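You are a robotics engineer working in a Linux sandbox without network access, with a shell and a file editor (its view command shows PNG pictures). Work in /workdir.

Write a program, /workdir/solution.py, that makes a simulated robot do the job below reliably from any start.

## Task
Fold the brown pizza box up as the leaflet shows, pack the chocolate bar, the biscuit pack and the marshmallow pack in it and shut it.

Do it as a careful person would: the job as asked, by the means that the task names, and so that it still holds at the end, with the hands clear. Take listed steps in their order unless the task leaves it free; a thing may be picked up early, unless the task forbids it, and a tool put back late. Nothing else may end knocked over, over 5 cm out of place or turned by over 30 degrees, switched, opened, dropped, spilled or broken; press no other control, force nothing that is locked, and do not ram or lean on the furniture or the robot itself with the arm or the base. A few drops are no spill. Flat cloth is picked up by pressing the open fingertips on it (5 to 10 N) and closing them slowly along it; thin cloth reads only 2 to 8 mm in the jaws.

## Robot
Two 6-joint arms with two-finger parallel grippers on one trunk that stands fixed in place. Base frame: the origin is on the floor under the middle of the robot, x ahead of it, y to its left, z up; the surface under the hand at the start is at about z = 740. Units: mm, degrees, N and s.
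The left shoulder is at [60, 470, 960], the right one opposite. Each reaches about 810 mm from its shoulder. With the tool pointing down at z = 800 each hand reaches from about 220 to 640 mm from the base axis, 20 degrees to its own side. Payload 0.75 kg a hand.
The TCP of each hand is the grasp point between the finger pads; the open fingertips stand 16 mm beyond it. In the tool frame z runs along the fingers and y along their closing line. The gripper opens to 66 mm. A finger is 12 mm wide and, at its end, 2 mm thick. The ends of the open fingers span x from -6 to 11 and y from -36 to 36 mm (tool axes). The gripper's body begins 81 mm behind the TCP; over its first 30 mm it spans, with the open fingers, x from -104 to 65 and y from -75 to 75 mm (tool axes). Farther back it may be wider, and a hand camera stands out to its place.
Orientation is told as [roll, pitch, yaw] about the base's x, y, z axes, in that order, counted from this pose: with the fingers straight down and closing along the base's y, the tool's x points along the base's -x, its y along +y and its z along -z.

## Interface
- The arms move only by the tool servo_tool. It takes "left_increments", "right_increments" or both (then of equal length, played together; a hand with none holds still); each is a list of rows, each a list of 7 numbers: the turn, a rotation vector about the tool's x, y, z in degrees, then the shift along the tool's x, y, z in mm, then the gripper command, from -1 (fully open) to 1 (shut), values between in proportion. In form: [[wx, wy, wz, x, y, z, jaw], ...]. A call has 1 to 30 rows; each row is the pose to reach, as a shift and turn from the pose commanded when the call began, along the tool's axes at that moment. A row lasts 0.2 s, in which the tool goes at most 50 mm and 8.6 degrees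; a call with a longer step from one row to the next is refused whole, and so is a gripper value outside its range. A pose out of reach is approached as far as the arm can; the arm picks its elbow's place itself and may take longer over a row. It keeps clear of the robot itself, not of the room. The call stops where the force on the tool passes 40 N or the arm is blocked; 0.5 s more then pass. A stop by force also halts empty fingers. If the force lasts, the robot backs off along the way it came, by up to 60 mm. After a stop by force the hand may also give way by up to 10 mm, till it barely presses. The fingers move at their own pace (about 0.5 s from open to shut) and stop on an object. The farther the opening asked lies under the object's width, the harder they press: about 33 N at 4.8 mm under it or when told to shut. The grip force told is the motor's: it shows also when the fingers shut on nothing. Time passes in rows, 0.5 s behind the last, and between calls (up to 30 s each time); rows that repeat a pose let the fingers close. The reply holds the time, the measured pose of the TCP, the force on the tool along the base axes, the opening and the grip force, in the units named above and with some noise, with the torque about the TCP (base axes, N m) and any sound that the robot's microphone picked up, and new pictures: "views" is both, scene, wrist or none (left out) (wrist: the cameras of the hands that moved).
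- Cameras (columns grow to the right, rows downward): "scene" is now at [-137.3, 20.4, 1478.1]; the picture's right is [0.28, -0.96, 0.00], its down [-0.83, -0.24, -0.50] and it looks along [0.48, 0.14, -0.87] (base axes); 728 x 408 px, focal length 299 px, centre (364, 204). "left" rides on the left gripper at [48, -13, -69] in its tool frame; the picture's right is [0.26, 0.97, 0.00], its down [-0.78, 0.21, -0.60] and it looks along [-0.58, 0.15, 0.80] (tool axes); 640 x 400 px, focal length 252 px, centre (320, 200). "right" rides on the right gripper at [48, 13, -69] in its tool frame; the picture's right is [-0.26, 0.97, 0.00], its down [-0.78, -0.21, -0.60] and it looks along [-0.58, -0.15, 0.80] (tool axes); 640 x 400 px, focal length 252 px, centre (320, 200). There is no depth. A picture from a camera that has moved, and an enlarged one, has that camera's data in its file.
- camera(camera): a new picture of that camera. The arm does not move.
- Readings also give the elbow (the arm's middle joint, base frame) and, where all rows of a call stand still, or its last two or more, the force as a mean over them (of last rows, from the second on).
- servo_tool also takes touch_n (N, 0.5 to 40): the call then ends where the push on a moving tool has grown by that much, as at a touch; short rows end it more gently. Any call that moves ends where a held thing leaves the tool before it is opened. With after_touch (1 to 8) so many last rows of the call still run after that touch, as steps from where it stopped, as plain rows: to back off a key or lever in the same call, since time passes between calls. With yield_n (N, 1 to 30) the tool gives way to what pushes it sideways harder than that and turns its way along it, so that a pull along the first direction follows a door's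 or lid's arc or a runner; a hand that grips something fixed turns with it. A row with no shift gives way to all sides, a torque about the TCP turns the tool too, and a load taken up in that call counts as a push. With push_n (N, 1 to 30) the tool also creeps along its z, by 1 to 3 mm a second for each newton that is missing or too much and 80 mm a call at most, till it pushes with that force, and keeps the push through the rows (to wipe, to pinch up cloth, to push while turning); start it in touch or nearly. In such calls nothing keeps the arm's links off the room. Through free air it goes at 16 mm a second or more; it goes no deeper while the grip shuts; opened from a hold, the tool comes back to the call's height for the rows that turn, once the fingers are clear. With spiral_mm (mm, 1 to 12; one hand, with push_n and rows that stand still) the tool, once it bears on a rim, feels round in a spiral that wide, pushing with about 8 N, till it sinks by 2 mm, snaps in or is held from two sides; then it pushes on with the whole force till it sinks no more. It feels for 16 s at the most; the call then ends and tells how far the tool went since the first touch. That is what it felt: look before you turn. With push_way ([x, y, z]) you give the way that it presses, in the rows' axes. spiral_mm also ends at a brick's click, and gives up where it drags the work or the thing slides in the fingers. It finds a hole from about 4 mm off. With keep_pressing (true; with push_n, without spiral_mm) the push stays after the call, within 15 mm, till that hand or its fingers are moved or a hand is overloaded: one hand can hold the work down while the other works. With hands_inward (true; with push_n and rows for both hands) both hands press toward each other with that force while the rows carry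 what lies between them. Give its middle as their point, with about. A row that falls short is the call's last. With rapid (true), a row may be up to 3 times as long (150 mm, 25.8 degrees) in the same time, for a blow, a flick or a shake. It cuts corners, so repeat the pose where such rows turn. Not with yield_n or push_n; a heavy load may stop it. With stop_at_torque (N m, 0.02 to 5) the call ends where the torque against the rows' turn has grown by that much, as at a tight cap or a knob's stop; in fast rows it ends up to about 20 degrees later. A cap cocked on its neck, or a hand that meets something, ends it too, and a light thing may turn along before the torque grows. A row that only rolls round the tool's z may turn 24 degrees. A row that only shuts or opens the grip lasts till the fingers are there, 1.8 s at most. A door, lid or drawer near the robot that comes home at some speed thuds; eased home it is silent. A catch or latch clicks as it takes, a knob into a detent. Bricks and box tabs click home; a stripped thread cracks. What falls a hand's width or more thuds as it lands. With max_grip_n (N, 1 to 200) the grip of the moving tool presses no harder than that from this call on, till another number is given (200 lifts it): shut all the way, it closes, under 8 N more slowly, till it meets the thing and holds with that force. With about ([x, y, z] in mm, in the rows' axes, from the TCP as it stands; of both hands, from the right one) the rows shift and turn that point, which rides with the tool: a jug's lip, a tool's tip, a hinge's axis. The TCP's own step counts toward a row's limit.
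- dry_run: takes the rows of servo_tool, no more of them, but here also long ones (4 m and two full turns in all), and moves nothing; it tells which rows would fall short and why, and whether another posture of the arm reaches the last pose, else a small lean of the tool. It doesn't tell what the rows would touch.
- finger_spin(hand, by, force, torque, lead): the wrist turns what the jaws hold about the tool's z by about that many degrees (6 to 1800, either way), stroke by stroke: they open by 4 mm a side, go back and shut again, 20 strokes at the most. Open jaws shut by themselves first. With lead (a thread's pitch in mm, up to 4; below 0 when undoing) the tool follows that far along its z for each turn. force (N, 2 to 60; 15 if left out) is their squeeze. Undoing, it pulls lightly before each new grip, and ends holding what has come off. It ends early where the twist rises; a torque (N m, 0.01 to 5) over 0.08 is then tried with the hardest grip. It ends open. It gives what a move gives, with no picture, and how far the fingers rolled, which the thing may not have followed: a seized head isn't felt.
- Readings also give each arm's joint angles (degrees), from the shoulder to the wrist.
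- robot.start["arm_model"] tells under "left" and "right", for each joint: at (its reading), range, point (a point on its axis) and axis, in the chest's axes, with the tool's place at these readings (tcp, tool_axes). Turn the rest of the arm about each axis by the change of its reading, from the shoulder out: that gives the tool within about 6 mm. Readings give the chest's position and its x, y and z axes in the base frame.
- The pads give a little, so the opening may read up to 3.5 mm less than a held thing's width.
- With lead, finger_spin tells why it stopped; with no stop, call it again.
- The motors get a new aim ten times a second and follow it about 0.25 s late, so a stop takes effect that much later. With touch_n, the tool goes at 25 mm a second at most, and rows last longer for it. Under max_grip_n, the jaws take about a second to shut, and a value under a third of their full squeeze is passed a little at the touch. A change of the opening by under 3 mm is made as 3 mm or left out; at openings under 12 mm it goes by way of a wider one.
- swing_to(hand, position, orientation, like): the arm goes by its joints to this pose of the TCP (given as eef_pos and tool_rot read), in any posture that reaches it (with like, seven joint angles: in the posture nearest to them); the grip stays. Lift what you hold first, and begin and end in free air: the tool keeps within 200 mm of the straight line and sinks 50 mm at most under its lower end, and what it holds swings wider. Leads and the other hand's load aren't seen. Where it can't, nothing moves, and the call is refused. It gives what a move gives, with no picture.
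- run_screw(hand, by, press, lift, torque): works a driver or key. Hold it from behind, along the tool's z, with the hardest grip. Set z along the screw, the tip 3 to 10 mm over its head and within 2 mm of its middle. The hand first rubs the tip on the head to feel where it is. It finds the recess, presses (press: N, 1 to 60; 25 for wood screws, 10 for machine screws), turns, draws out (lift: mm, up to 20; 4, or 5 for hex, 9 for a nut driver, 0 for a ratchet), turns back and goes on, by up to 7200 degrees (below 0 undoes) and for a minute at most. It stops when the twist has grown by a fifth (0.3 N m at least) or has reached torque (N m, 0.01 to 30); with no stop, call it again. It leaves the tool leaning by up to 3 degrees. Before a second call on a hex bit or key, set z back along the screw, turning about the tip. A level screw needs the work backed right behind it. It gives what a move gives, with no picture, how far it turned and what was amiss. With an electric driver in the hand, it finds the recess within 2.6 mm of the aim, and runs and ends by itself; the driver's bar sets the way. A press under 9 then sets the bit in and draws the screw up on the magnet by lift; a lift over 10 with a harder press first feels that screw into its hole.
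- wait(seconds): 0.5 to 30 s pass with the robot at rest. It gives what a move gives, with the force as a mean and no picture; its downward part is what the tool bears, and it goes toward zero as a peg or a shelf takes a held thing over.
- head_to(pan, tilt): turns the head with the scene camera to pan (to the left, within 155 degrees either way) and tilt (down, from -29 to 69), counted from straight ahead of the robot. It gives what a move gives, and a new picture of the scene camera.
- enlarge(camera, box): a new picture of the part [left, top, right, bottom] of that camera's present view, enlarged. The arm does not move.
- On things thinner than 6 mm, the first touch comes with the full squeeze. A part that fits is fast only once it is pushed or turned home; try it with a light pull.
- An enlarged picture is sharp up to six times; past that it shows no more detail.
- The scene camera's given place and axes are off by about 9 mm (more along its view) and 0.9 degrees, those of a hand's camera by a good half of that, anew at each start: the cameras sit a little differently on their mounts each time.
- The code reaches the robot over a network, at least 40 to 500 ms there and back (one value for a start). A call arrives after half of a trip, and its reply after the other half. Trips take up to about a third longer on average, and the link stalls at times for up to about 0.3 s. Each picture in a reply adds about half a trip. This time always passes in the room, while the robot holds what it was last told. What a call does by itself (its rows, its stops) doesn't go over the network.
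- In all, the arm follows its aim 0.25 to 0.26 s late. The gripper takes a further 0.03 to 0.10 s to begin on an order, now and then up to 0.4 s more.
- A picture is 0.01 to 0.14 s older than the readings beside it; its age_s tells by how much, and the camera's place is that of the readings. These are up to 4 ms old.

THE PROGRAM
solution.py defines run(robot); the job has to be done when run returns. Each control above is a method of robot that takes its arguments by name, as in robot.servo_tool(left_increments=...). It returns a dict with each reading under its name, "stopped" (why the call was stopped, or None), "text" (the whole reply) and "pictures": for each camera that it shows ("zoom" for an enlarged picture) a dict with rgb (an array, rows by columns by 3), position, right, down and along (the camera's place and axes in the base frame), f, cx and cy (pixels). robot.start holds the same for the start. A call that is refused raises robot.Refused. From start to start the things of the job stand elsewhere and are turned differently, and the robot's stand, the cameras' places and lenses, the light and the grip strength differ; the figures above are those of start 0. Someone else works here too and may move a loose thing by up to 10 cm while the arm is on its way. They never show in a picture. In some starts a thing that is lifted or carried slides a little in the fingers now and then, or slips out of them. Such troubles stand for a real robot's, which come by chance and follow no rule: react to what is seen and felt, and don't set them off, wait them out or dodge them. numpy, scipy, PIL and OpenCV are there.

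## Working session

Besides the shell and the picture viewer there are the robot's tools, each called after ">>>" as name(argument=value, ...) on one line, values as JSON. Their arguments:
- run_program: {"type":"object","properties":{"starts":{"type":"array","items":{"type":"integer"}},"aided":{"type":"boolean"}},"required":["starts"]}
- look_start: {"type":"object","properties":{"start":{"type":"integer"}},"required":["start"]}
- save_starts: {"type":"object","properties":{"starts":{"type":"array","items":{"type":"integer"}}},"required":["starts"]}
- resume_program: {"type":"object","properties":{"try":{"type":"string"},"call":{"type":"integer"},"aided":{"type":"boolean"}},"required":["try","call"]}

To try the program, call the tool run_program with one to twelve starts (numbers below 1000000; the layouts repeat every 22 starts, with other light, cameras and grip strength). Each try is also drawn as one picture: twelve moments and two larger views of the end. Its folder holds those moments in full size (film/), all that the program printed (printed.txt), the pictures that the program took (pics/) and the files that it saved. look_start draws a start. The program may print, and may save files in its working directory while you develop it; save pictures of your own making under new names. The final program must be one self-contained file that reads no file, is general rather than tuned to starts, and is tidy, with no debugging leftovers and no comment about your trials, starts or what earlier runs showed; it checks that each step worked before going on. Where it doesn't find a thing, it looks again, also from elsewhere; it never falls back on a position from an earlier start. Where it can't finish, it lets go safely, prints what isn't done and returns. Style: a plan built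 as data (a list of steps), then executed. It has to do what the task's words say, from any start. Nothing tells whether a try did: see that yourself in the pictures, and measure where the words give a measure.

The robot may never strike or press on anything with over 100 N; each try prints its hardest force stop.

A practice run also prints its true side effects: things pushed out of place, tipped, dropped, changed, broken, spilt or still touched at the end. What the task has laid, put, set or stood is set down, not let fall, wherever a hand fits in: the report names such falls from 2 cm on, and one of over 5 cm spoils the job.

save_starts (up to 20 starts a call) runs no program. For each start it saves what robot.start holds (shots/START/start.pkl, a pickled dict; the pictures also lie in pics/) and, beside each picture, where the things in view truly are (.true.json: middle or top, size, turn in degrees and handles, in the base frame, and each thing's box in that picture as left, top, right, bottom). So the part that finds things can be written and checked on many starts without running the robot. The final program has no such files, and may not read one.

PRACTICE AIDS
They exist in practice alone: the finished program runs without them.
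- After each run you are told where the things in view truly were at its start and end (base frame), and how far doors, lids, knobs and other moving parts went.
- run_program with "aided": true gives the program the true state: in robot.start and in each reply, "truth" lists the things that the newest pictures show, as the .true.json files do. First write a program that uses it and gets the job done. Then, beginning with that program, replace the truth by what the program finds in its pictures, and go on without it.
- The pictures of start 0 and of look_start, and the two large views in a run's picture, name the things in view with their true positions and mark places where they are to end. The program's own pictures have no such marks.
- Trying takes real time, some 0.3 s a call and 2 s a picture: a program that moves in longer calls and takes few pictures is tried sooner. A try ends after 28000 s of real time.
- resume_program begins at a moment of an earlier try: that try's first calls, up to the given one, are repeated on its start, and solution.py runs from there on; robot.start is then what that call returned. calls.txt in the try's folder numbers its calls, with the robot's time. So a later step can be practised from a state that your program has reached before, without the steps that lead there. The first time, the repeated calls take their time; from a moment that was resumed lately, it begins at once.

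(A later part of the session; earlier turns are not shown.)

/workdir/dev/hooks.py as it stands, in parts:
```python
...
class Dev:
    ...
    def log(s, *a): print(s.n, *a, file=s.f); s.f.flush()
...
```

```bash
cd /workdir && cat > L <<'E'
#!/bin/bash
cat /workdir/runs/$1*/log.txt | sed 's/dR \[[^]]*\]//; s/  */ /g; s/\[ /[/g' | cut -c1-${2:-190}
E
chmod +x L; ./L 039
```

```text
27 == 3 far
34 seat r [-145.6 44.3 -0.1] [-79.6 44.3 2.1] F [1 0 15] T [12 -44 0] w 66.0 g 0.0 ls 1.2
35 closed 61.1 r [-143.1 44.4 0.1] [-79.9 44.3 2. ] F [-6 -6 15] T [24 -63 3] w 63.2 g 8.4 ls 1.7
36 rolled 57.9 45.0 r [-118. 46.9 32.1] [-79.3 47.1 3.2] F [4 0 18] T [23 -37 -3] w 48.4 g 0.1 ls 8.2
37 rest 0 r [-145.1 46.9 1.2] [-79.1 47.1 2.1] F [7 5 18] T [20 -48 13] w 66.0 g 0.0 ls 8.2
46 seat r [-146.8 48.7 -0.3] [-81.6 48.1 1.8] F [-1 0 17] T [3 -37 -7] w 65.3 g 0.0 ls 8.2
47 closed 61.1 r [-141.4 48.7 0.2] [-81.8 48. 2.1] F [-8 -6 18] T [28 -58 7] w 59.7 g 8.7 ls 8.6
48 rolled 57.9 45.0 r [-123.3 51. 34.5] [-81.6 50.4 3.3] F [-3 -3 18] T [25 -36 -15] w 52.1 g 6.0 ls 51.7
49 rest 16 r [-146.7 50.6 1.4] [-81. 50.6 2. ] F [2 2 20] T [21 -49 10] w 65.7 g 0.1 ls 22.1
49 seat r [-146.7 50.6 1.4] [-81. 50.6 2. ] F [2 2 20] T [21 -49 10] w 65.7 g 0.1 ls 22.1
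50 closed 59.3 r [-133.7 50.9 1.1] [-82. 50.7 1.9] F [5 4 21] T [15 -46 5] w 51.7 g 1.0 ls 22.1
51 rolled 54.8 59.0 r [-120.7 51.8 31.1] [-81.4 51.2 3.3] F [-2 0 17] T [-12 -33 -5] w 48.1 g 5.4 ls 58.7
52 rest 24 r [-146. 51.7 1.2] [-80.1 51.7 1.9] F [-5 -2 21] T [35 -74 15] w 65.9 g 0.1 ls 26.2
53 pinched r [-91. 44.4 37. ] [-88.9 44.4 37. ] F [-1 0 -2] T [-25 -10 2] w 2.1 g 32.5 ls 86.7
54 bent 128 r [-68.9 45.5 31.6] [-67.4 45.5 30.3] F [0 -1 2] T [14 -13 -12] w 2.0 g 32.1 ls 126.3
55 bent 95 r [-87.3 46.7 37.5] [-85.5 46.7 37.3] F [5 4 0] T [-13 9 7] w 1.8 g 31.5 ls 94.2
56 left r [-120.2 45.4 91.7] [-54.6 45.1 86.3] F [0 0 -3] T [-4 11 -1] w 65.9 g 0.1 ls 66.0
58 ck3 box [386.2 -61.5 183.5] 0.92 [384.0, -57.0, 742.0] 184.0 0 rs 64~0/64 ls 66~0/66
58 == 4 front ears
62 hold r [35.2 114.9 5.4] [-30.7 114.5 5.9] F [-7 -4 12] T [-18 -8 13] w 65.9 g 0.1
62 right front ear [0.3 0.3 -0.9] [-0.8 0.6 0. ]
64 half l [67.1 -112. 43.7] [67.1 -112. 43.7] F [5 -6 2] T [11 12 7] w 0.0 g 24.1 rfe 59.9 rs 88.2
65 full l [58.6 -70. 44.9] [58.6 -70. 44.9] F [3 -6 2] T [11 5 8] w 0.0 g 24.9 rfe 119.8 rs 61.7
67 left l [93. -126.6 91.7] [93. -126.6 91.7] F [0 0 -3] T [11 4 5] w 0.0 g 24.4 rfe 61.8 rs 59.8
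67 left front ear [0. 0.4 -0.9] [-1. 0. 0.]
69 half l [-68.2 -114.8 40.7] [-68.2 -114.8 40.7] F [-6 4 -3] T [0 -12 -3] w 0.0 g 23.9 lfe 56.3 ls 88.6
70 full l [-62.1 -66.7 43.8] [-62.1 -66.7 43.8] F [5 -6 0] T [11 5 8] w 0.0 g 24.5 lfe 125.0 ls 62.2
72 left l [-90. -123. 89.6] [-90. -123. 89.6] F [0 0 -3] T [10 11 10] w 0.0 g 24.1 lfe 64.3 ls 62.1
75 ck4 box [384.3 -63.9 183.4] 0.91 [383.0, -59.0, 742.0] 184.0 0 rs 60~0/60 rfe 62~0/62 ls 62~0/62 lfe 64~0/64
75 == 5 back ears
79 hold l [33.9 -114.8 6.6] [-32.1 -114.4 7. ] F [-1 3 15] T [15 20 19] w 66.0 g 0.0
79 right back ear [0.1 -0.2 -1. ] [-0.9 -0.3 -0. ]
81 half r [68.6 108.1 45.3] [68.6 108.1 45.3] F [3 4 2] T [0 9 3] w 0.0 g 22.7 rbe 79.2 rs 71.4
82 full r [64.2 66.3 45.8] [64.2 66.3 45.8] F [2 4 0] T [1 -2 1] w 0.0 g 22.5 rbe 127.2 rs 60.6
84 left r [98.7 119.2 98.4] [98.7 119.2 98.4] F [0 0 -3] T [-6 11 -4] w 0.0 g 22.9 rbe 65.9 rs 60.5
84 left back ear [0.2 -0.2 -1. ] [0.8 0.6 -0. ]
87 half r [-62.7 115.2 41.5] [-62.7 115.2 41.5] F [-7 -2 -1] T [-1 -10 3] w 0.0 g 22.5 lbe 70.7 ls 81.9
88 full r [-59.1 70.6 43.3] [-59.1 70.6 43.3] F [6 4 1] T [-8 9 -9] w 0.0 g 22.2 lbe 125.1 ls 77.0
90 left r [-90.2 124.3 90.2] [-90.2 124.3 90.2] F [0 0 -2] T [-9 5 -4] w 0.0 g 22.6 lbe 64.6 ls 64.5
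92 ck5 box [384.4 -63.5 183.3] 0.91 [383.0, -59.0, 742.0] 184.0 0 rs 60~0/60 rfe 61~0/61 rbe 66~0/66 ls 65~0/64 lfe 64~0/64 lbe 65~0/65
```

```bash
cd /workdir && ls && wc -l src/* dev/*.py
```

```text
L
__pycache__
build.py
dev
mk.sh
pics
runs
shots
solution.py
src
start0
tmp
    44 src/a_head.py
    63 src/b_arm.py
    82 src/c_card.py
   227 src/d_eye.py
   119 src/e_move.py
   292 src/f_job.py
    20 dev/body.py
    17 dev/cal1.py
    44 dev/cal2.py
    64 dev/cal3.py
    24 dev/e1.py
    26 dev/e10.py
    21 dev/e11.py
    25 dev/e12.py
    23 dev/e13.py
    37 dev/e14.py
    20 dev/e15.py
    28 dev/e2.py
    24 dev/e3.py
    26 dev/e4.py
    26 dev/e5.py
    26 dev/e6.py
    24 dev/e7.py
    30 dev/e8.py
    42 dev/e9.py
    50 dev/fake.py
    48 dev/fake2.py
    39 dev/hooks.py
    18 dev/ident.py
    19 dev/kin.py
   115 dev/lib0.py
   136 dev/lib1.py
    11 dev/m.py
   101 dev/model.py
    19 dev/mont.py
    10 dev/run.py
     7 dev/sub.py
     8 dev/t.py
    17 dev/t1.py
    13 dev/vis0.py
    26 dev/x1.py
     2 dev/x2.py
    29 dev/x3.py
    20 dev/x4.py
    19 dev/x5.py
    15 dev/x6.py
     2 dev/x7.py
    26 dev/x8.py
  2124 total
```

```bash
cd /workdir && cat src/a_head.py src/b_arm.py src/c_card.py
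```

```text
"""Folds a pizza box from its flat blank, packs three packs in it and shuts it.

Lengths are in mm, angles in degrees, forces in N. The box frame has its origin on the table under the
middle of the box's floor, Y toward the lid, X toward the box's right side and Z up.
"""
import re

import cv2
import numpy as np
from scipy.spatial.transform import Rotation

TABLE = 740.
HANDS = ('left', 'right')
X, Y, Z = np.eye(3)


class Failed(Exception):
    """A step could not be done."""


def unit(v):
    return np.asarray(v, float) / np.linalg.norm(v)


def turn(vector):
    """The rotation matrix of a rotation vector."""
    return cv2.Rodrigues(np.radians(np.asarray(vector, float)))[0]


def turn_of(R):
    return np.degrees(Rotation.from_matrix(R).as_rotvec())


def frame(z, y):
    """Tool axes with the fingers along z, closing as nearly along y as that allows."""
    z = unit(z)
    y = unit(y - z * (y @ z))
    return np.c_[np.cross(y, z), y, z]


def wrap(angle):
    return (angle + 180) % 360 - 180


# ---------------------------------------------------------------------------------------------- arms

SHOULDER = {'left': np.array([60., 470, 960]), 'right': np.array([60., -470, 960])}
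PLATE = 170., 880.                                      # front edge and top of the plate that bears the arms
UPPER_ARM, FOREARM, HAND = 305.9, 300., 199.8
DOWN = np.diag([-1., 1, -1])
FLANGE = np.array([[0., 0, 1], [0, 1, 0], [-1, 0, 0]])
STIFFNESS = np.array([3.2, 7., 4.6, 1.1, 1.9, .6])      # N m per degree
PLAY = np.array([.13, .71, .37, .12, .16, .15])         # how far friction keeps each joint behind its aim
TIP_X, TIP_Z = 3.7, 16.5                                # middle of a fingertip's edge in the tool frame


def joints_of(hand, p, R):
    """Joint angles of the elbow-up posture."""
    W = p - HAND * R[:, 2] - SHOULDER[hand]
    D = min(np.linalg.norm(W), UPPER_ARM + FOREARM - 1)
    rise = np.arctan2(W[2], np.hypot(*W[:2])) + np.arccos((UPPER_ARM ** 2 + D * D - FOREARM ** 2) / (2 * UPPER_ARM * D))
    bend = np.arccos((D * D - UPPER_ARM ** 2 - FOREARM ** 2) / (2 * UPPER_ARM * FOREARM))
    q = np.degrees([np.arctan2(W[1], W[0]), -rise, bend])
    Q = (turn(Z * q[0]) @ turn(Y * (q[1] + q[2]))).T @ R @ FLANGE.T
    wrist = [np.arctan2(Q[1, 0], -Q[2, 0]), np.arccos(np.clip(Q[0, 0], -1, 1)), np.arctan2(Q[0, 1], Q[0, 2])]
    return np.r_[q, np.degrees(wrist)]


def chain(hand, q):
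    """The tool's place and axes, and a point and the axis of each joint."""
    p, R, points, axes = SHOULDER[hand], np.eye(3), [], []
    for angle, axis, length in zip(q, (Z, Y, Y, X, Y, X), (0, UPPER_ARM, FOREARM, 0, 0, HAND)):
        R = R @ turn(axis * angle)
        points.append(p)
        axes.append(R @ axis)
        p = p + length * R[:, 0]
    return p, R @ FLANGE, np.array(points), np.array(axes)


def block(low, high):
    return np.array([[x, y, z] for x in (low[0], high[0]) for y in (low[1], high[1]) for z in (low[2], high[2])], float)


def gripper_blocks(lens):
    return [block((-32, -75, -115), (28, 75, -81)), block((-32, -30, -230), (32, 30, -115)),
            block((-108, -24, -150), (-30, 24, -98)), block((30, lens - 12, -100), (66, lens + 12, -62))]


BLOCKS = {'left': gripper_blocks(-13), 'right': gripper_blocks(13)}
GRIPPER = {hand: np.vstack(BLOCKS[hand]) for hand in HANDS}


def arm_hulls(hand, q, width):
    """The arm as convex pieces, each given by its corners (base frame)."""
    p, R, points, _ = chain(hand, q)
    parts = [np.vstack([block((-2, s * width / 2, 17), (9.5, s * (width / 2 + 1), 17)),
                        block((-26, s * width / 2, -81), (35, s * (width / 2 + 28), -45))]) for s in (-1, 1)]
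    link = block((-38,) * 3, (38,) * 3)
    return ([part @ R.T + p for part in parts + BLOCKS[hand]]
            + [np.vstack([link + points[k], link + points[k + 1]]) for k in (1, 2)])


def read_pose(reply, hand):
    return (np.array(reply[hand + '_eef_pos'], float),
            Rotation.from_euler('xyz', reply[hand + '_tool_rot'], degrees=True).as_matrix() @ DOWN)


# ------------------------------------------------------------------------------------------ the blank

def mirror(points, sx=1, sy=1):
    return [(x * sx, y * sy) for x, y in points]


def across(*points):
    return list(points) + mirror(points[::-1], -1)


CARD = 3.
EAR = [(94.5, 93.2), (141.1, 93.2), (141.1, 132), (131.3, 152.4), (94.5, 152.4)]
WING = [(87.3, 151.5), (103.5, 161), (118.5, 177), (127, 192), (130.5, 207), (130.5, 306.5), (87.3, 323)]
TAB = [(34, -201), (67.5, -201), (66.5, -206), (35, -206)]
# Each panel: the panel it hangs on, a point of its crease, the way it lies from there, its flat outlines.
PANELS = {
    'floor': (None, (0, 0), (0, 1), [across((93, -96.6), (93, 96.7))]),
    'front': ('floor', (0, -96.6), (0, -1), [across((93.5, -96.6), (93.5, -147.7))]),
    'rim': ('front', (0, -147.7), (0, -1), [across((89.5, -147.7), (89.5, -154.2))]),
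    'inner': ('rim', (0, -154.2), (0, -1), [across((89.4, -154.2), (86.8, -202.3)), TAB, mirror(TAB, -1)]),
    'back': ('floor', (0, 96.7), (0, 1), [across((92.5, 96.7), (92.5, 147.5))]),
    'lid': ('back', (0, 147.5), (0, 1), [across((87.3, 147.5), (87.3, 331))]),
    'flap': ('lid', (0, 331), (0, 1), [across((83.2, 331), (71, 372.7))])}
for _sign, _side in ((1, 'right'), (-1, 'left')):
    PANELS[_side + ' side'] = ('floor', (91.5 * _sign, 0), (_sign, 0),
                               [mirror([(91.5, -93.2), (143, -93.2), (143, 93.2), (91.5, 93.2)], _sign)])
    PANELS[_side + ' front ear'] = (_side + ' side', (0, -93.2), (0, -1), [mirror(EAR, _sign, -1)])
    PANELS[_side + ' back ear'] = (_side + ' side', (0, 93.2), (0, 1), [mirror(EAR, _sign)])
    PANELS[_side + ' wing'] = ('lid', (87.3 * _sign, 0), (_sign, 0), [mirror(WING, _sign)])
NAMES = list(PANELS)
OUTLINES = [(i, np.array(points, float)) for i, name in enumerate(NAMES) for points in PANELS[name][3]]


def panel_frames(angles):
    """For each panel, the rotation and shift from the flat blank to the box frame (angles: one a panel)."""
    R, t = np.tile(np.eye(3), (len(NAMES), 1, 1)), np.zeros((len(NAMES), 3))
    for i, name in enumerate(NAMES[1:], 1):
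        parent, crease, way, _ = PANELS[name]
        k, crease = NAMES.index(parent), np.array([*crease, CARD / 2])
        fold = turn(np.array([way[1], -way[0], 0]) * angles[i])
        R[i], t[i] = R[k] @ fold, R[k] @ (crease - fold @ crease) + t[k]
    return R, t


def card_hulls(frames):
    return [np.vstack([np.c_[points, np.full(len(points), z)] for z in (0, CARD)]) @ frames[0][i].T + frames[1][i]
            for i, points in OUTLINES]


def edge_samples(step=5.):
    """Points on the edges of both faces of each panel: their panels, flat places and edge directions."""
    rows = []
    for i, points in OUTLINES:
        for a, b in zip(points, np.roll(points, -1, 0)):
            count = max(1, int(np.linalg.norm(b - a) / step))
            rows += [[i, *(a + (k + .5) / count * (b - a)), z, *unit(b - a), 0] for k in range(count) for z in (0, CARD)]
    rows = np.array(rows)
    return rows[:, 0].astype(int), rows[:, 1:4], rows[:, 4:]


EDGE_PANEL, EDGE_POINT, EDGE_WAY = edge_samples()


def place(frames, panels, points):
    return np.einsum('nij,nj->ni', frames[0][panels], points) + frames[1][panels]


def finger_samples():
    """Points on the outline of the open fingertips (tool frame), edge directions and points inside."""
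    rows = []
    for s in (-1, 1):
        near, far = np.array([8.8, 33.3 * s, 17.]), np.array([-1.5, 33.3 * s, 17.])
        for start, way, spots in ((near, far - near, np.linspace(.2, .8, 6)),
                                  (far, np.array([-.14, 0, -1]), np.linspace(2, 10, 5)),
                                  (near, np.array([.2, .46 * s, -1]), np.linspace(2, 14, 7))):
            rows += [[start + u * way, unit(way), (near + far) / 2 - 10 * Z] for u in spots]
    return np.array(rows).transpose(1, 0, 2)


FINGER_POINT, FINGER_WAY, FINGER_INSIDE = finger_samples()
```

```bash
cd /workdir && cat src/d_eye.py
```

```text
# --------------------------------------------------------------------------------------------- seeing

class View:
    """A picture with its camera's data (a hand camera's in the tool frame) and the readings of the arms."""

    def __init__(self, camera, picture, reply):
        self.camera, self.rgb = camera, np.asarray(picture['rgb'])
        self.size = np.array(self.rgb.shape[1::-1])
        self.f, self.centre = picture['f'], np.array([picture['cx'], picture['cy']]) - .5
        self.p = np.array(picture['position'], float)
        self.C = Rotation.from_matrix(np.c_[picture['right'], picture['down'], picture['along']]).as_matrix()
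        self.q = {hand: joints_of(hand, *read_pose(reply, hand)) for hand in HANDS}
        self.widths = {hand: reply[hand + '_grip_width'] for hand in HANDS}
        self.open = camera in HANDS and self.widths[camera] > 65.3
        if camera in HANDS:
            p, R = read_pose(reply, camera)
            self.p, self.C = R.T @ (self.p - p), R.T @ self.C
        self.smooth = cv2.GaussianBlur(self.rgb.astype(np.float32), (0, 0), .8) + 6
        red, self.green, blue = cv2.split(self.smooth)
        self.redness, self.blueness = np.log(red / self.green), np.log(blue / self.green)
        self.brown = 2 * red - self.green - blue
        self.tone = np.clip(np.minimum(self.redness, -.04 - self.blueness) / .08, -1, 1)    # 1 on card, -1 off it
        self.hidden = np.zeros(2 * self.size[::-1], np.uint8)

    def project(self, pose, points):
        d = (points - pose[0]) @ pose[1]
        return self.centre + self.f * d[..., :2] / np.maximum(d[..., 2:], 1)

    def normals(self, pose, points, ways):
        uv = self.project(pose, points)
        n = (self.project(pose, points + .2 * ways) - uv)[:, ::-1] * [1, -1]
        return uv, n / (np.linalg.norm(n, axis=1)[:, None] + 1e-9)

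    @staticmethod
    def sample(image, uv):
        uv = np.float32(uv)
        return cv2.remap(image, uv[..., 0], uv[..., 1], cv2.INTER_LINEAR)

    def profiles(self, image, uv, n, steps):
        line = uv[:, None] + n[:, None] * steps[:, None]
        return np.mean([self.sample(image, line + o * n[:, None, ::-1] * [1, -1]) for o in (-1.5, 0, 1.5)], 0)

    def silhouette(self, pose, hulls):
        """Convex pieces as this camera should see them, drawn at twice the picture's size."""
        mask = np.zeros(2 * self.size[::-1], np.uint8)
        for Q in hulls:
            depth = (Q - pose[0]) @ pose[1][:, 2] - 20
            a, b = np.nonzero((depth[:, None] > 0) & (depth <= 0))
            Q = np.vstack([Q[depth > 0], Q[a] + (Q[b] - Q[a]) * (depth[a] / (depth[a] - depth[b]))[:, None]])
            if len(Q) > 2:
                cv2.fillConvexPoly(mask, cv2.convexHull(np.int32(self.project(pose, Q) * 8 + 2)), 1, shift=2)
        return mask

    def card_edges(self, pose, frames, reach):
        """Matches the outline of the blank with steps from card to table: samples, normals, places found."""
        mask, points = self.silhouette(pose, card_hulls(frames)), place(frames, EDGE_PANEL, EDGE_POINT)
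        uv, n = self.normals(pose, points, place(frames, EDGE_PANEL, EDGE_POINT + EDGE_WAY) - points)

        def covered(d, mask=mask):
            at = np.clip(np.round((uv + n * d) * 2 + .5), 0, 2 * self.size - 1).astype(int)
            return mask[at[:, 1], at[:, 0]] > 0
        n *= np.where(covered(3), -1, 1)[:, None]
        seen = np.nonzero(((points - pose[0]) @ pose[1][:, 2] > 30) & (uv > 6).all(1) & (uv < self.size - 7).all(1)
                          & covered(-2) & ~(covered(1) | covered(3) | covered(5) | covered(0, self.hidden)))[0]
        uv, n, self.expected = uv[seen], n[seen], len(seen)
        if not len(seen):
            return seen, n, uv
        steps = np.arange(-reach - 4, reach + 4.1, .5)
        tone = self.profiles(self.tone, uv, n, steps)
        total, k, rows = np.cumsum(tone, 1), np.arange(8, len(steps) - 8), np.arange(len(seen))
        score = np.minimum(total[:, k - 1] - total[:, k - 8], total[:, k] - total[:, k + 7]) / 7
        score *= (tone[:, k] > 0) & (tone[:, k + 1] <= 0)
        best = np.argmax((score > .2) * (1.5 - abs(steps[k]) / reach + .3 * score), 1)
        uv = uv + n * steps[k[best], None]
        fall = -np.diff(self.profiles(self.brown, uv, n, np.arange(-4, 3.1, .5)))
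        fall = np.maximum(fall - .4 * fall.max(1)[:, None], 0) + 1e-6
        uv += n * (fall @ np.arange(-3.75, 3, .5) / fall.sum(1))[:, None]
        found = (score[rows, best] > .2) & (self.sample(self.hidden, 2 * uv[None])[0] == 0)
        return seen[found], n[found], uv[found]

    def finger_normals(self, mount):
        uv, n = self.normals(mount, FINGER_POINT, FINGER_WAY)
        return uv, n * np.sign(((uv - self.project(mount, FINGER_INSIDE)) * n).sum(1))[:, None]

    def finger_edges(self, mount, reach=4):
        uv, n = self.finger_normals(mount)
        steps = np.arange(-reach - 1, reach + 1.1, .25)
        light = self.profiles(self.green, uv, n, steps)
        rise = light[:, 8:] - light[:, :-8]
        weight = np.maximum(rise - .6 * rise.max(1)[:, None], 0)
        shift = (weight * steps[4:-4]).sum(1) / (weight.sum(1) + 1e-9)
        found = np.nonzero(rise.max(1) > 25)[0]
        return found, n[found], (uv + n * shift[:, None])[found]

    def find_fingers(self):
        """The shift of the camera on its mount at which the open fingertips are where the picture has them."""
        n = self.finger_normals((self.p, self.C))[1]
        grid = np.stack(np.meshgrid(*[np.arange(-r, r + .1) for r in (12, 11, 18)]), -1).reshape(-1, 1, 3)
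        uv = self.project((self.p, self.C), FINGER_POINT - grid)
        light = np.log(self.green)
        contrast = np.clip(self.sample(light, uv + 2.5 * n) - self.sample(light, uv - 2.5 * n), -.6, .6)
        return grid[contrast.mean(1).argmax(), 0]


class Eye:
    """One running estimate, with its covariance, of all that the pictures tell.

    It holds the scene camera's error, each arm's joint offsets and camera mount, the pose of the box
    and the angle of each crease.
    """
    ERROR = {'scene': np.arange(0, 6), 'left': np.arange(6, 18), 'right': np.arange(18, 30)}
    BOX, ANGLES = np.arange(30, 33), np.arange(33, 33 + len(NAMES))

    def __init__(self):
        arm = [1.2, .7, .7, 2, 2, 2, 4, 4, 7, .4, .4, .4]
        spread = np.array([6, 6, 12, .7, .7, .7] + 2 * arm + [.01] * (3 + len(NAMES)))
        self.x, self.P = np.zeros(len(spread)), np.diag(spread ** 2)
        self.mounted = set()

    def offsets(self, hand):
        return self.x[self.ERROR[hand][:6]]

    def box(self, x=None):
        cx, cy, yaw = (self.x if x is None else x)[self.BOX]
        return np.array([cx, cy, TABLE]), turn(Z * yaw)

    def index(self, name):
        return self.ANGLES[NAMES.index(name)]

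    def angle(self, name):
        return self.x[self.index(name)]

    def doubt(self, name):
        return self.P[self.index(name), self.index(name)] ** .5

    def expect(self, name, angle, spread):
        self.forget([self.index(name)], [angle], [spread])

    def forget(self, indices, values, spreads):
        self.x[indices], self.P[indices], self.P[:, indices] = values, 0, 0
        self.P[indices, indices] = np.square(spreads)

    def loosen(self, shift, yaw):
        """Allows for the box having moved."""
        self.P[self.BOX, self.BOX] += np.square([shift, shift, yaw])

    def mount(self, view, x):
        e = x[self.ERROR[view.camera]]
        return view.p + e[6:9], turn(e[9:]) @ view.C

    def camera(self, view, x=None):
        """Where the camera of a view truly is, in the base frame."""
        x = self.x if x is None else x
        e = x[self.ERROR[view.camera]]
        if view.camera == 'scene':
            return view.p + view.C @ e[:3], view.C @ turn(e[3:])
        (p, R), (pm, C) = chain(view.camera, view.q[view.camera] + e[:6])[:2], self.mount(view, x)
        return p + R @ pm, R @ C

    def scene(self, view, x):
        """The camera in the box frame and the panels' frames; x ends with this picture's own small error."""
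        (p, C), (origin, B) = self.camera(view, x), self.box(x)
        return (B.T @ (p + x[-6:-3] - origin), B.T @ turn(x[-3:]) @ C), panel_frames(x[self.ANGLES])

    def hide_arms(self, view):
        hulls = [hull for hand in HANDS for k, hull in enumerate(arm_hulls(hand, view.q[hand] + self.offsets(hand), view.widths[hand]))
                 if hand != view.camera or k < 2]
        view.hidden = cv2.dilate(view.silhouette(self.camera(view), hulls), np.ones((17, 17)))

    def update(self, view, reaches=(14, 8, 4, 3), slack=1.):
        """Fits the estimate to a picture; gives the panel of each edge sample that matches."""
        if view.open and view.camera not in self.mounted:
            self.forget(self.ERROR[view.camera][6:9], view.find_fingers(), [2, 2, 3])
            self.mounted.add(view.camera)
        self.hide_arms(view)
        own = slack * np.array([.3] * 3 + [.1] * 3) * (1 if view.camera in HANDS else .1)
        prior = np.r_[self.x, np.zeros(6)]
        known = np.diag(np.r_[self.x * 0, own ** -2])
        known[:-6, :-6] = np.linalg.inv(self.P)
        x, free = prior.copy(), np.r_[self.ERROR[view.camera], self.BOX, self.ANGLES[1:], -6:0]
        for reach in reaches:
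            seen, normal, goal = view.card_edges(*self.scene(view, x), reach)
            tips = view.finger_edges(self.mount(view, x)) if view.open else None

            def misses(x):
                pose, frames = self.scene(view, x)
                miss = ((view.project(pose, place(frames, EDGE_PANEL[seen], EDGE_POINT[seen])) - goal) * normal).sum(1)
                if tips:
                    uv = view.project(self.mount(view, x), FINGER_POINT[tips[0]])
                    miss = np.r_[miss, ((uv - tips[2]) * tips[1]).sum(1)]
                return miss
            start, first = x, misses(x)
            J = np.zeros((len(first), len(x)))
            for i in free:
                J[:, i] = (misses(x + .01 * np.eye(len(x))[i]) - first) / .01
            for scale in np.geomspace(reach / 2, max(reach / 6, .7), 5):
                miss = first + J @ (x - start)
                weight = (1 + (miss / scale) ** 2) ** -2 / (3 * scale) ** 2
                A = known + J.T @ (J * weight[:, None])
                x = x - np.linalg.solve(A, J.T @ (weight * miss) + known @ (x - prior))
        self.x, self.P = x[:-6], np.linalg.inv(A)[:-6, :-6]
        self.share = (abs(miss[:len(seen)]) < 1.5).sum() / max(1, view.expected)
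        self.last = view, x, goal, miss[:len(seen)]  # DEV
        return EDGE_PANEL[seen][abs(miss[:len(seen)]) < 1.5]

    def table_map(self, view, image, height=0., cell=4.):
        """A picture laid on the table: rows along the base's x from 100, columns along y from -600."""
        x, y = np.meshgrid(np.arange(100, 900, cell), np.arange(-600, 600, cell), indexing='ij')
        return view.sample(image, view.project(self.camera(view), np.dstack([x, y, x * 0 + TABLE + height])))

    def find_blank(self, view):
        """Seeks the flat blank all over the table; gives how well it fits, up to 1."""
        card = (view.redness > 0) & (view.redness < .33) & (view.blueness < -.1) & (view.blueness > -.55)
        seen = self.table_map(view, np.float32(card * 1. - (view.redness < -.1)), CARD)
        best = (-np.inf,)
        for yaw in range(0, 360, 3):
            shape = np.zeros((201, 201), np.uint8)
            for _, points in OUTLINES:
                cv2.fillConvexPoly(shape, np.int32(np.round(points @ turn(Z * yaw)[:2, :2].T / 4 + 100))[:, ::-1], 1)
            kernel = np.float32(2. * shape - cv2.dilate(shape, np.ones((9, 9))))
            score = cv2.filter2D(seen, -1, kernel, borderType=cv2.BORDER_CONSTANT) / abs(kernel).sum()
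            row, column = np.unravel_index(score.argmax(), score.shape)
            best = max(best, (score.max(), 100 + 4 * row, -600 + 4 * column, yaw))
        self.forget(self.BOX, best[1:], [20, 20, 4])
        return best[0]
```

```bash
cd /workdir && cat src/e_move.py
```

```text
# --------------------------------------------------------------------------------------------- moving

OPEN = 66.


class Goal:
    """Where a hand is to be: its true pose, its opening and the force it is to exert (base frame).

    What is left out stays as it was. A goal marked free is reached by the joints instead of on a line.
    """

    def __init__(self, p=None, R=None, width=None, push=None, free=False):
        self.p, self.R, self.width, self.push, self.free = p, R, width, push, free

    def after(self, last):
        return Goal(*[getattr(last, k) if getattr(self, k) is None else getattr(self, k)
                      for k in ('p', 'R', 'width', 'push')], self.free)


class Arms:
    """Moves the hands to true poses, allowing for joint offsets, joint friction and softness."""

    def __init__(self, robot, eye):
        self.robot, self.eye, self.reply = robot, eye, robot.start
        self.goal, self.sent, self.q, self.way = {}, {}, {}, {}
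        for hand in HANDS:
            self.take_over(hand, min(OPEN, self.width(hand)))

    def call(self, name, **arguments):
        reply = getattr(self.robot, name)(**arguments)
        DEV.called(reply)  # DEV
        if 'left_eef_pos' in reply:
            self.reply = reply
        return reply

    def width(self, hand):
        return self.reply[hand + '_grip_width']

    def force(self, hand):
        return np.array(self.reply[hand + '_contact_force'], float)

    def torque(self, hand):
        return np.array(self.reply[hand + '_wrist_torque'], float)

    def pose(self, hand):
        """Where the hand truly is."""
        return chain(hand, joints_of(hand, *read_pose(self.reply, hand)) + self.eye.offsets(hand))[:2]

    def take_over(self, hand, width):
        """Starts afresh from where the hand is read to be."""
        self.sent[hand] = read_pose(self.reply, hand)
        self.q[hand], self.way[hand] = joints_of(hand, *self.sent[hand]), np.zeros(6)
        self.goal[hand] = Goal(*self.pose(hand), width, np.zeros(3))

    def trim(self, hand):
        """In free air: takes what the hand lies off its goal into the next move."""
        if DEV.fake: return  # DEV
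        (p, R), (p_goal, R_goal) = read_pose(self.reply, hand), chain(hand, self.q[hand])[:2]
        self.sent[hand] = (self.sent[hand][0] + .8 * (p - p_goal), turn(.8 * turn_of(R @ R_goal.T)) @ self.sent[hand][1])

    def rows(self, hand, goals, speed, spin):
        rows, last = [], self.goal[hand]
        for goal in goals:
            goal = goal.after(last)
            if goal.free:
                qa, qb = joints_of(hand, last.p, last.R), joints_of(hand, goal.p, goal.R)

                def between(u):
                    return chain(hand, qa + u * (qb - qa))[:2]
            else:
                def between(u):
                    return last.p + u * (goal.p - last.p), turn(u * turn_of(goal.R @ last.R.T)) @ last.R
            poses = [between(u) for u in np.linspace(0, 1, 9)]
            count = 8 * max(max(np.linalg.norm(b[0] - a[0]) / speed, np.linalg.norm(turn_of(b[1] @ a[1].T)) / spin)
                            for a, b in zip(poses, poses[1:]))
            count = max(1, int(np.ceil(max(count, np.linalg.norm(goal.push - last.push) / 7) - 1e-3)))
            rows += [Goal(*between(u), goal.width, last.push + u * (goal.push - last.push))
                     for u in np.arange(1, count + 1) / count]
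            last = goal
        return rows

    def command(self, hand, goal):
        """The pose to ask for, so that the hand comes to its goal."""
        q = joints_of(hand, goal.p, goal.R) - self.eye.offsets(hand)
        self.way[hand] = np.clip(self.way[hand] * (not goal.push.any()) + wrap(q - self.q[hand]) / .1, -1, 1)
        self.q[hand] = q
        if DEV.fake: return goal.p, goal.R  # DEV
        p, _, points, axes = chain(hand, q)
        lead = PLAY * self.way[hand] + np.cross(axes, p - points) @ goal.push / 1000 / STIFFNESS
        lead[1] -= .23 + .0031 * (np.linalg.norm((p - SHOULDER[hand])[:2]) - 450)
        lead[4] -= .12
        return chain(hand, q + lead)[:2]

    def move(self, paths, speed=28., spin=6.5, views=None, carrying=False, **options):
        """Takes each hand named through its goals; a hand that presses on something keeps pressing."""
        paths = {hand: self.rows(hand, goals, speed, spin) for hand, goals in paths.items()}
        paths.update({hand: [goal] for hand, goal in self.goal.items() if hand not in paths and goal.push.any()})
        count = max(map(len, paths.values()))
        for first in range(0, count, 30):
            arguments = dict(options, views=views) if views and first + 30 >= count else dict(options)
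            for hand, rows in paths.items():
                (p0, R0), increments = self.sent[hand], []
                for k in range(first, min(count, first + 30)):
                    self.goal[hand] = goal = rows[min(k, len(rows) - 1)]
                    self.sent[hand] = p, R = self.command(hand, goal)
                    increments.append(np.r_[turn_of(R0.T @ R), R0.T @ (p - p0), 1 - 2 * goal.width / OPEN].tolist())
                arguments[hand + '_increments'] = increments
            reply = self.call('servo_tool', **arguments)
            if reply['stopped']:
                row = re.search(r'row (\d+)', reply['stopped'])
                done = first + (int(row[1]) if row else 0)
                rest = {hand: rows[min(done, len(rows) - 1):] for hand, rows in paths.items()}
                for hand in paths:
                    self.take_over(hand, rest[hand][0].width)
                if carrying or not row or 'held thing' not in reply['stopped']:
                    raise Failed(f'a move was stopped: {reply["stopped"]}')
                return self.move(rest, speed, spin, views, **options)
        return reply
```

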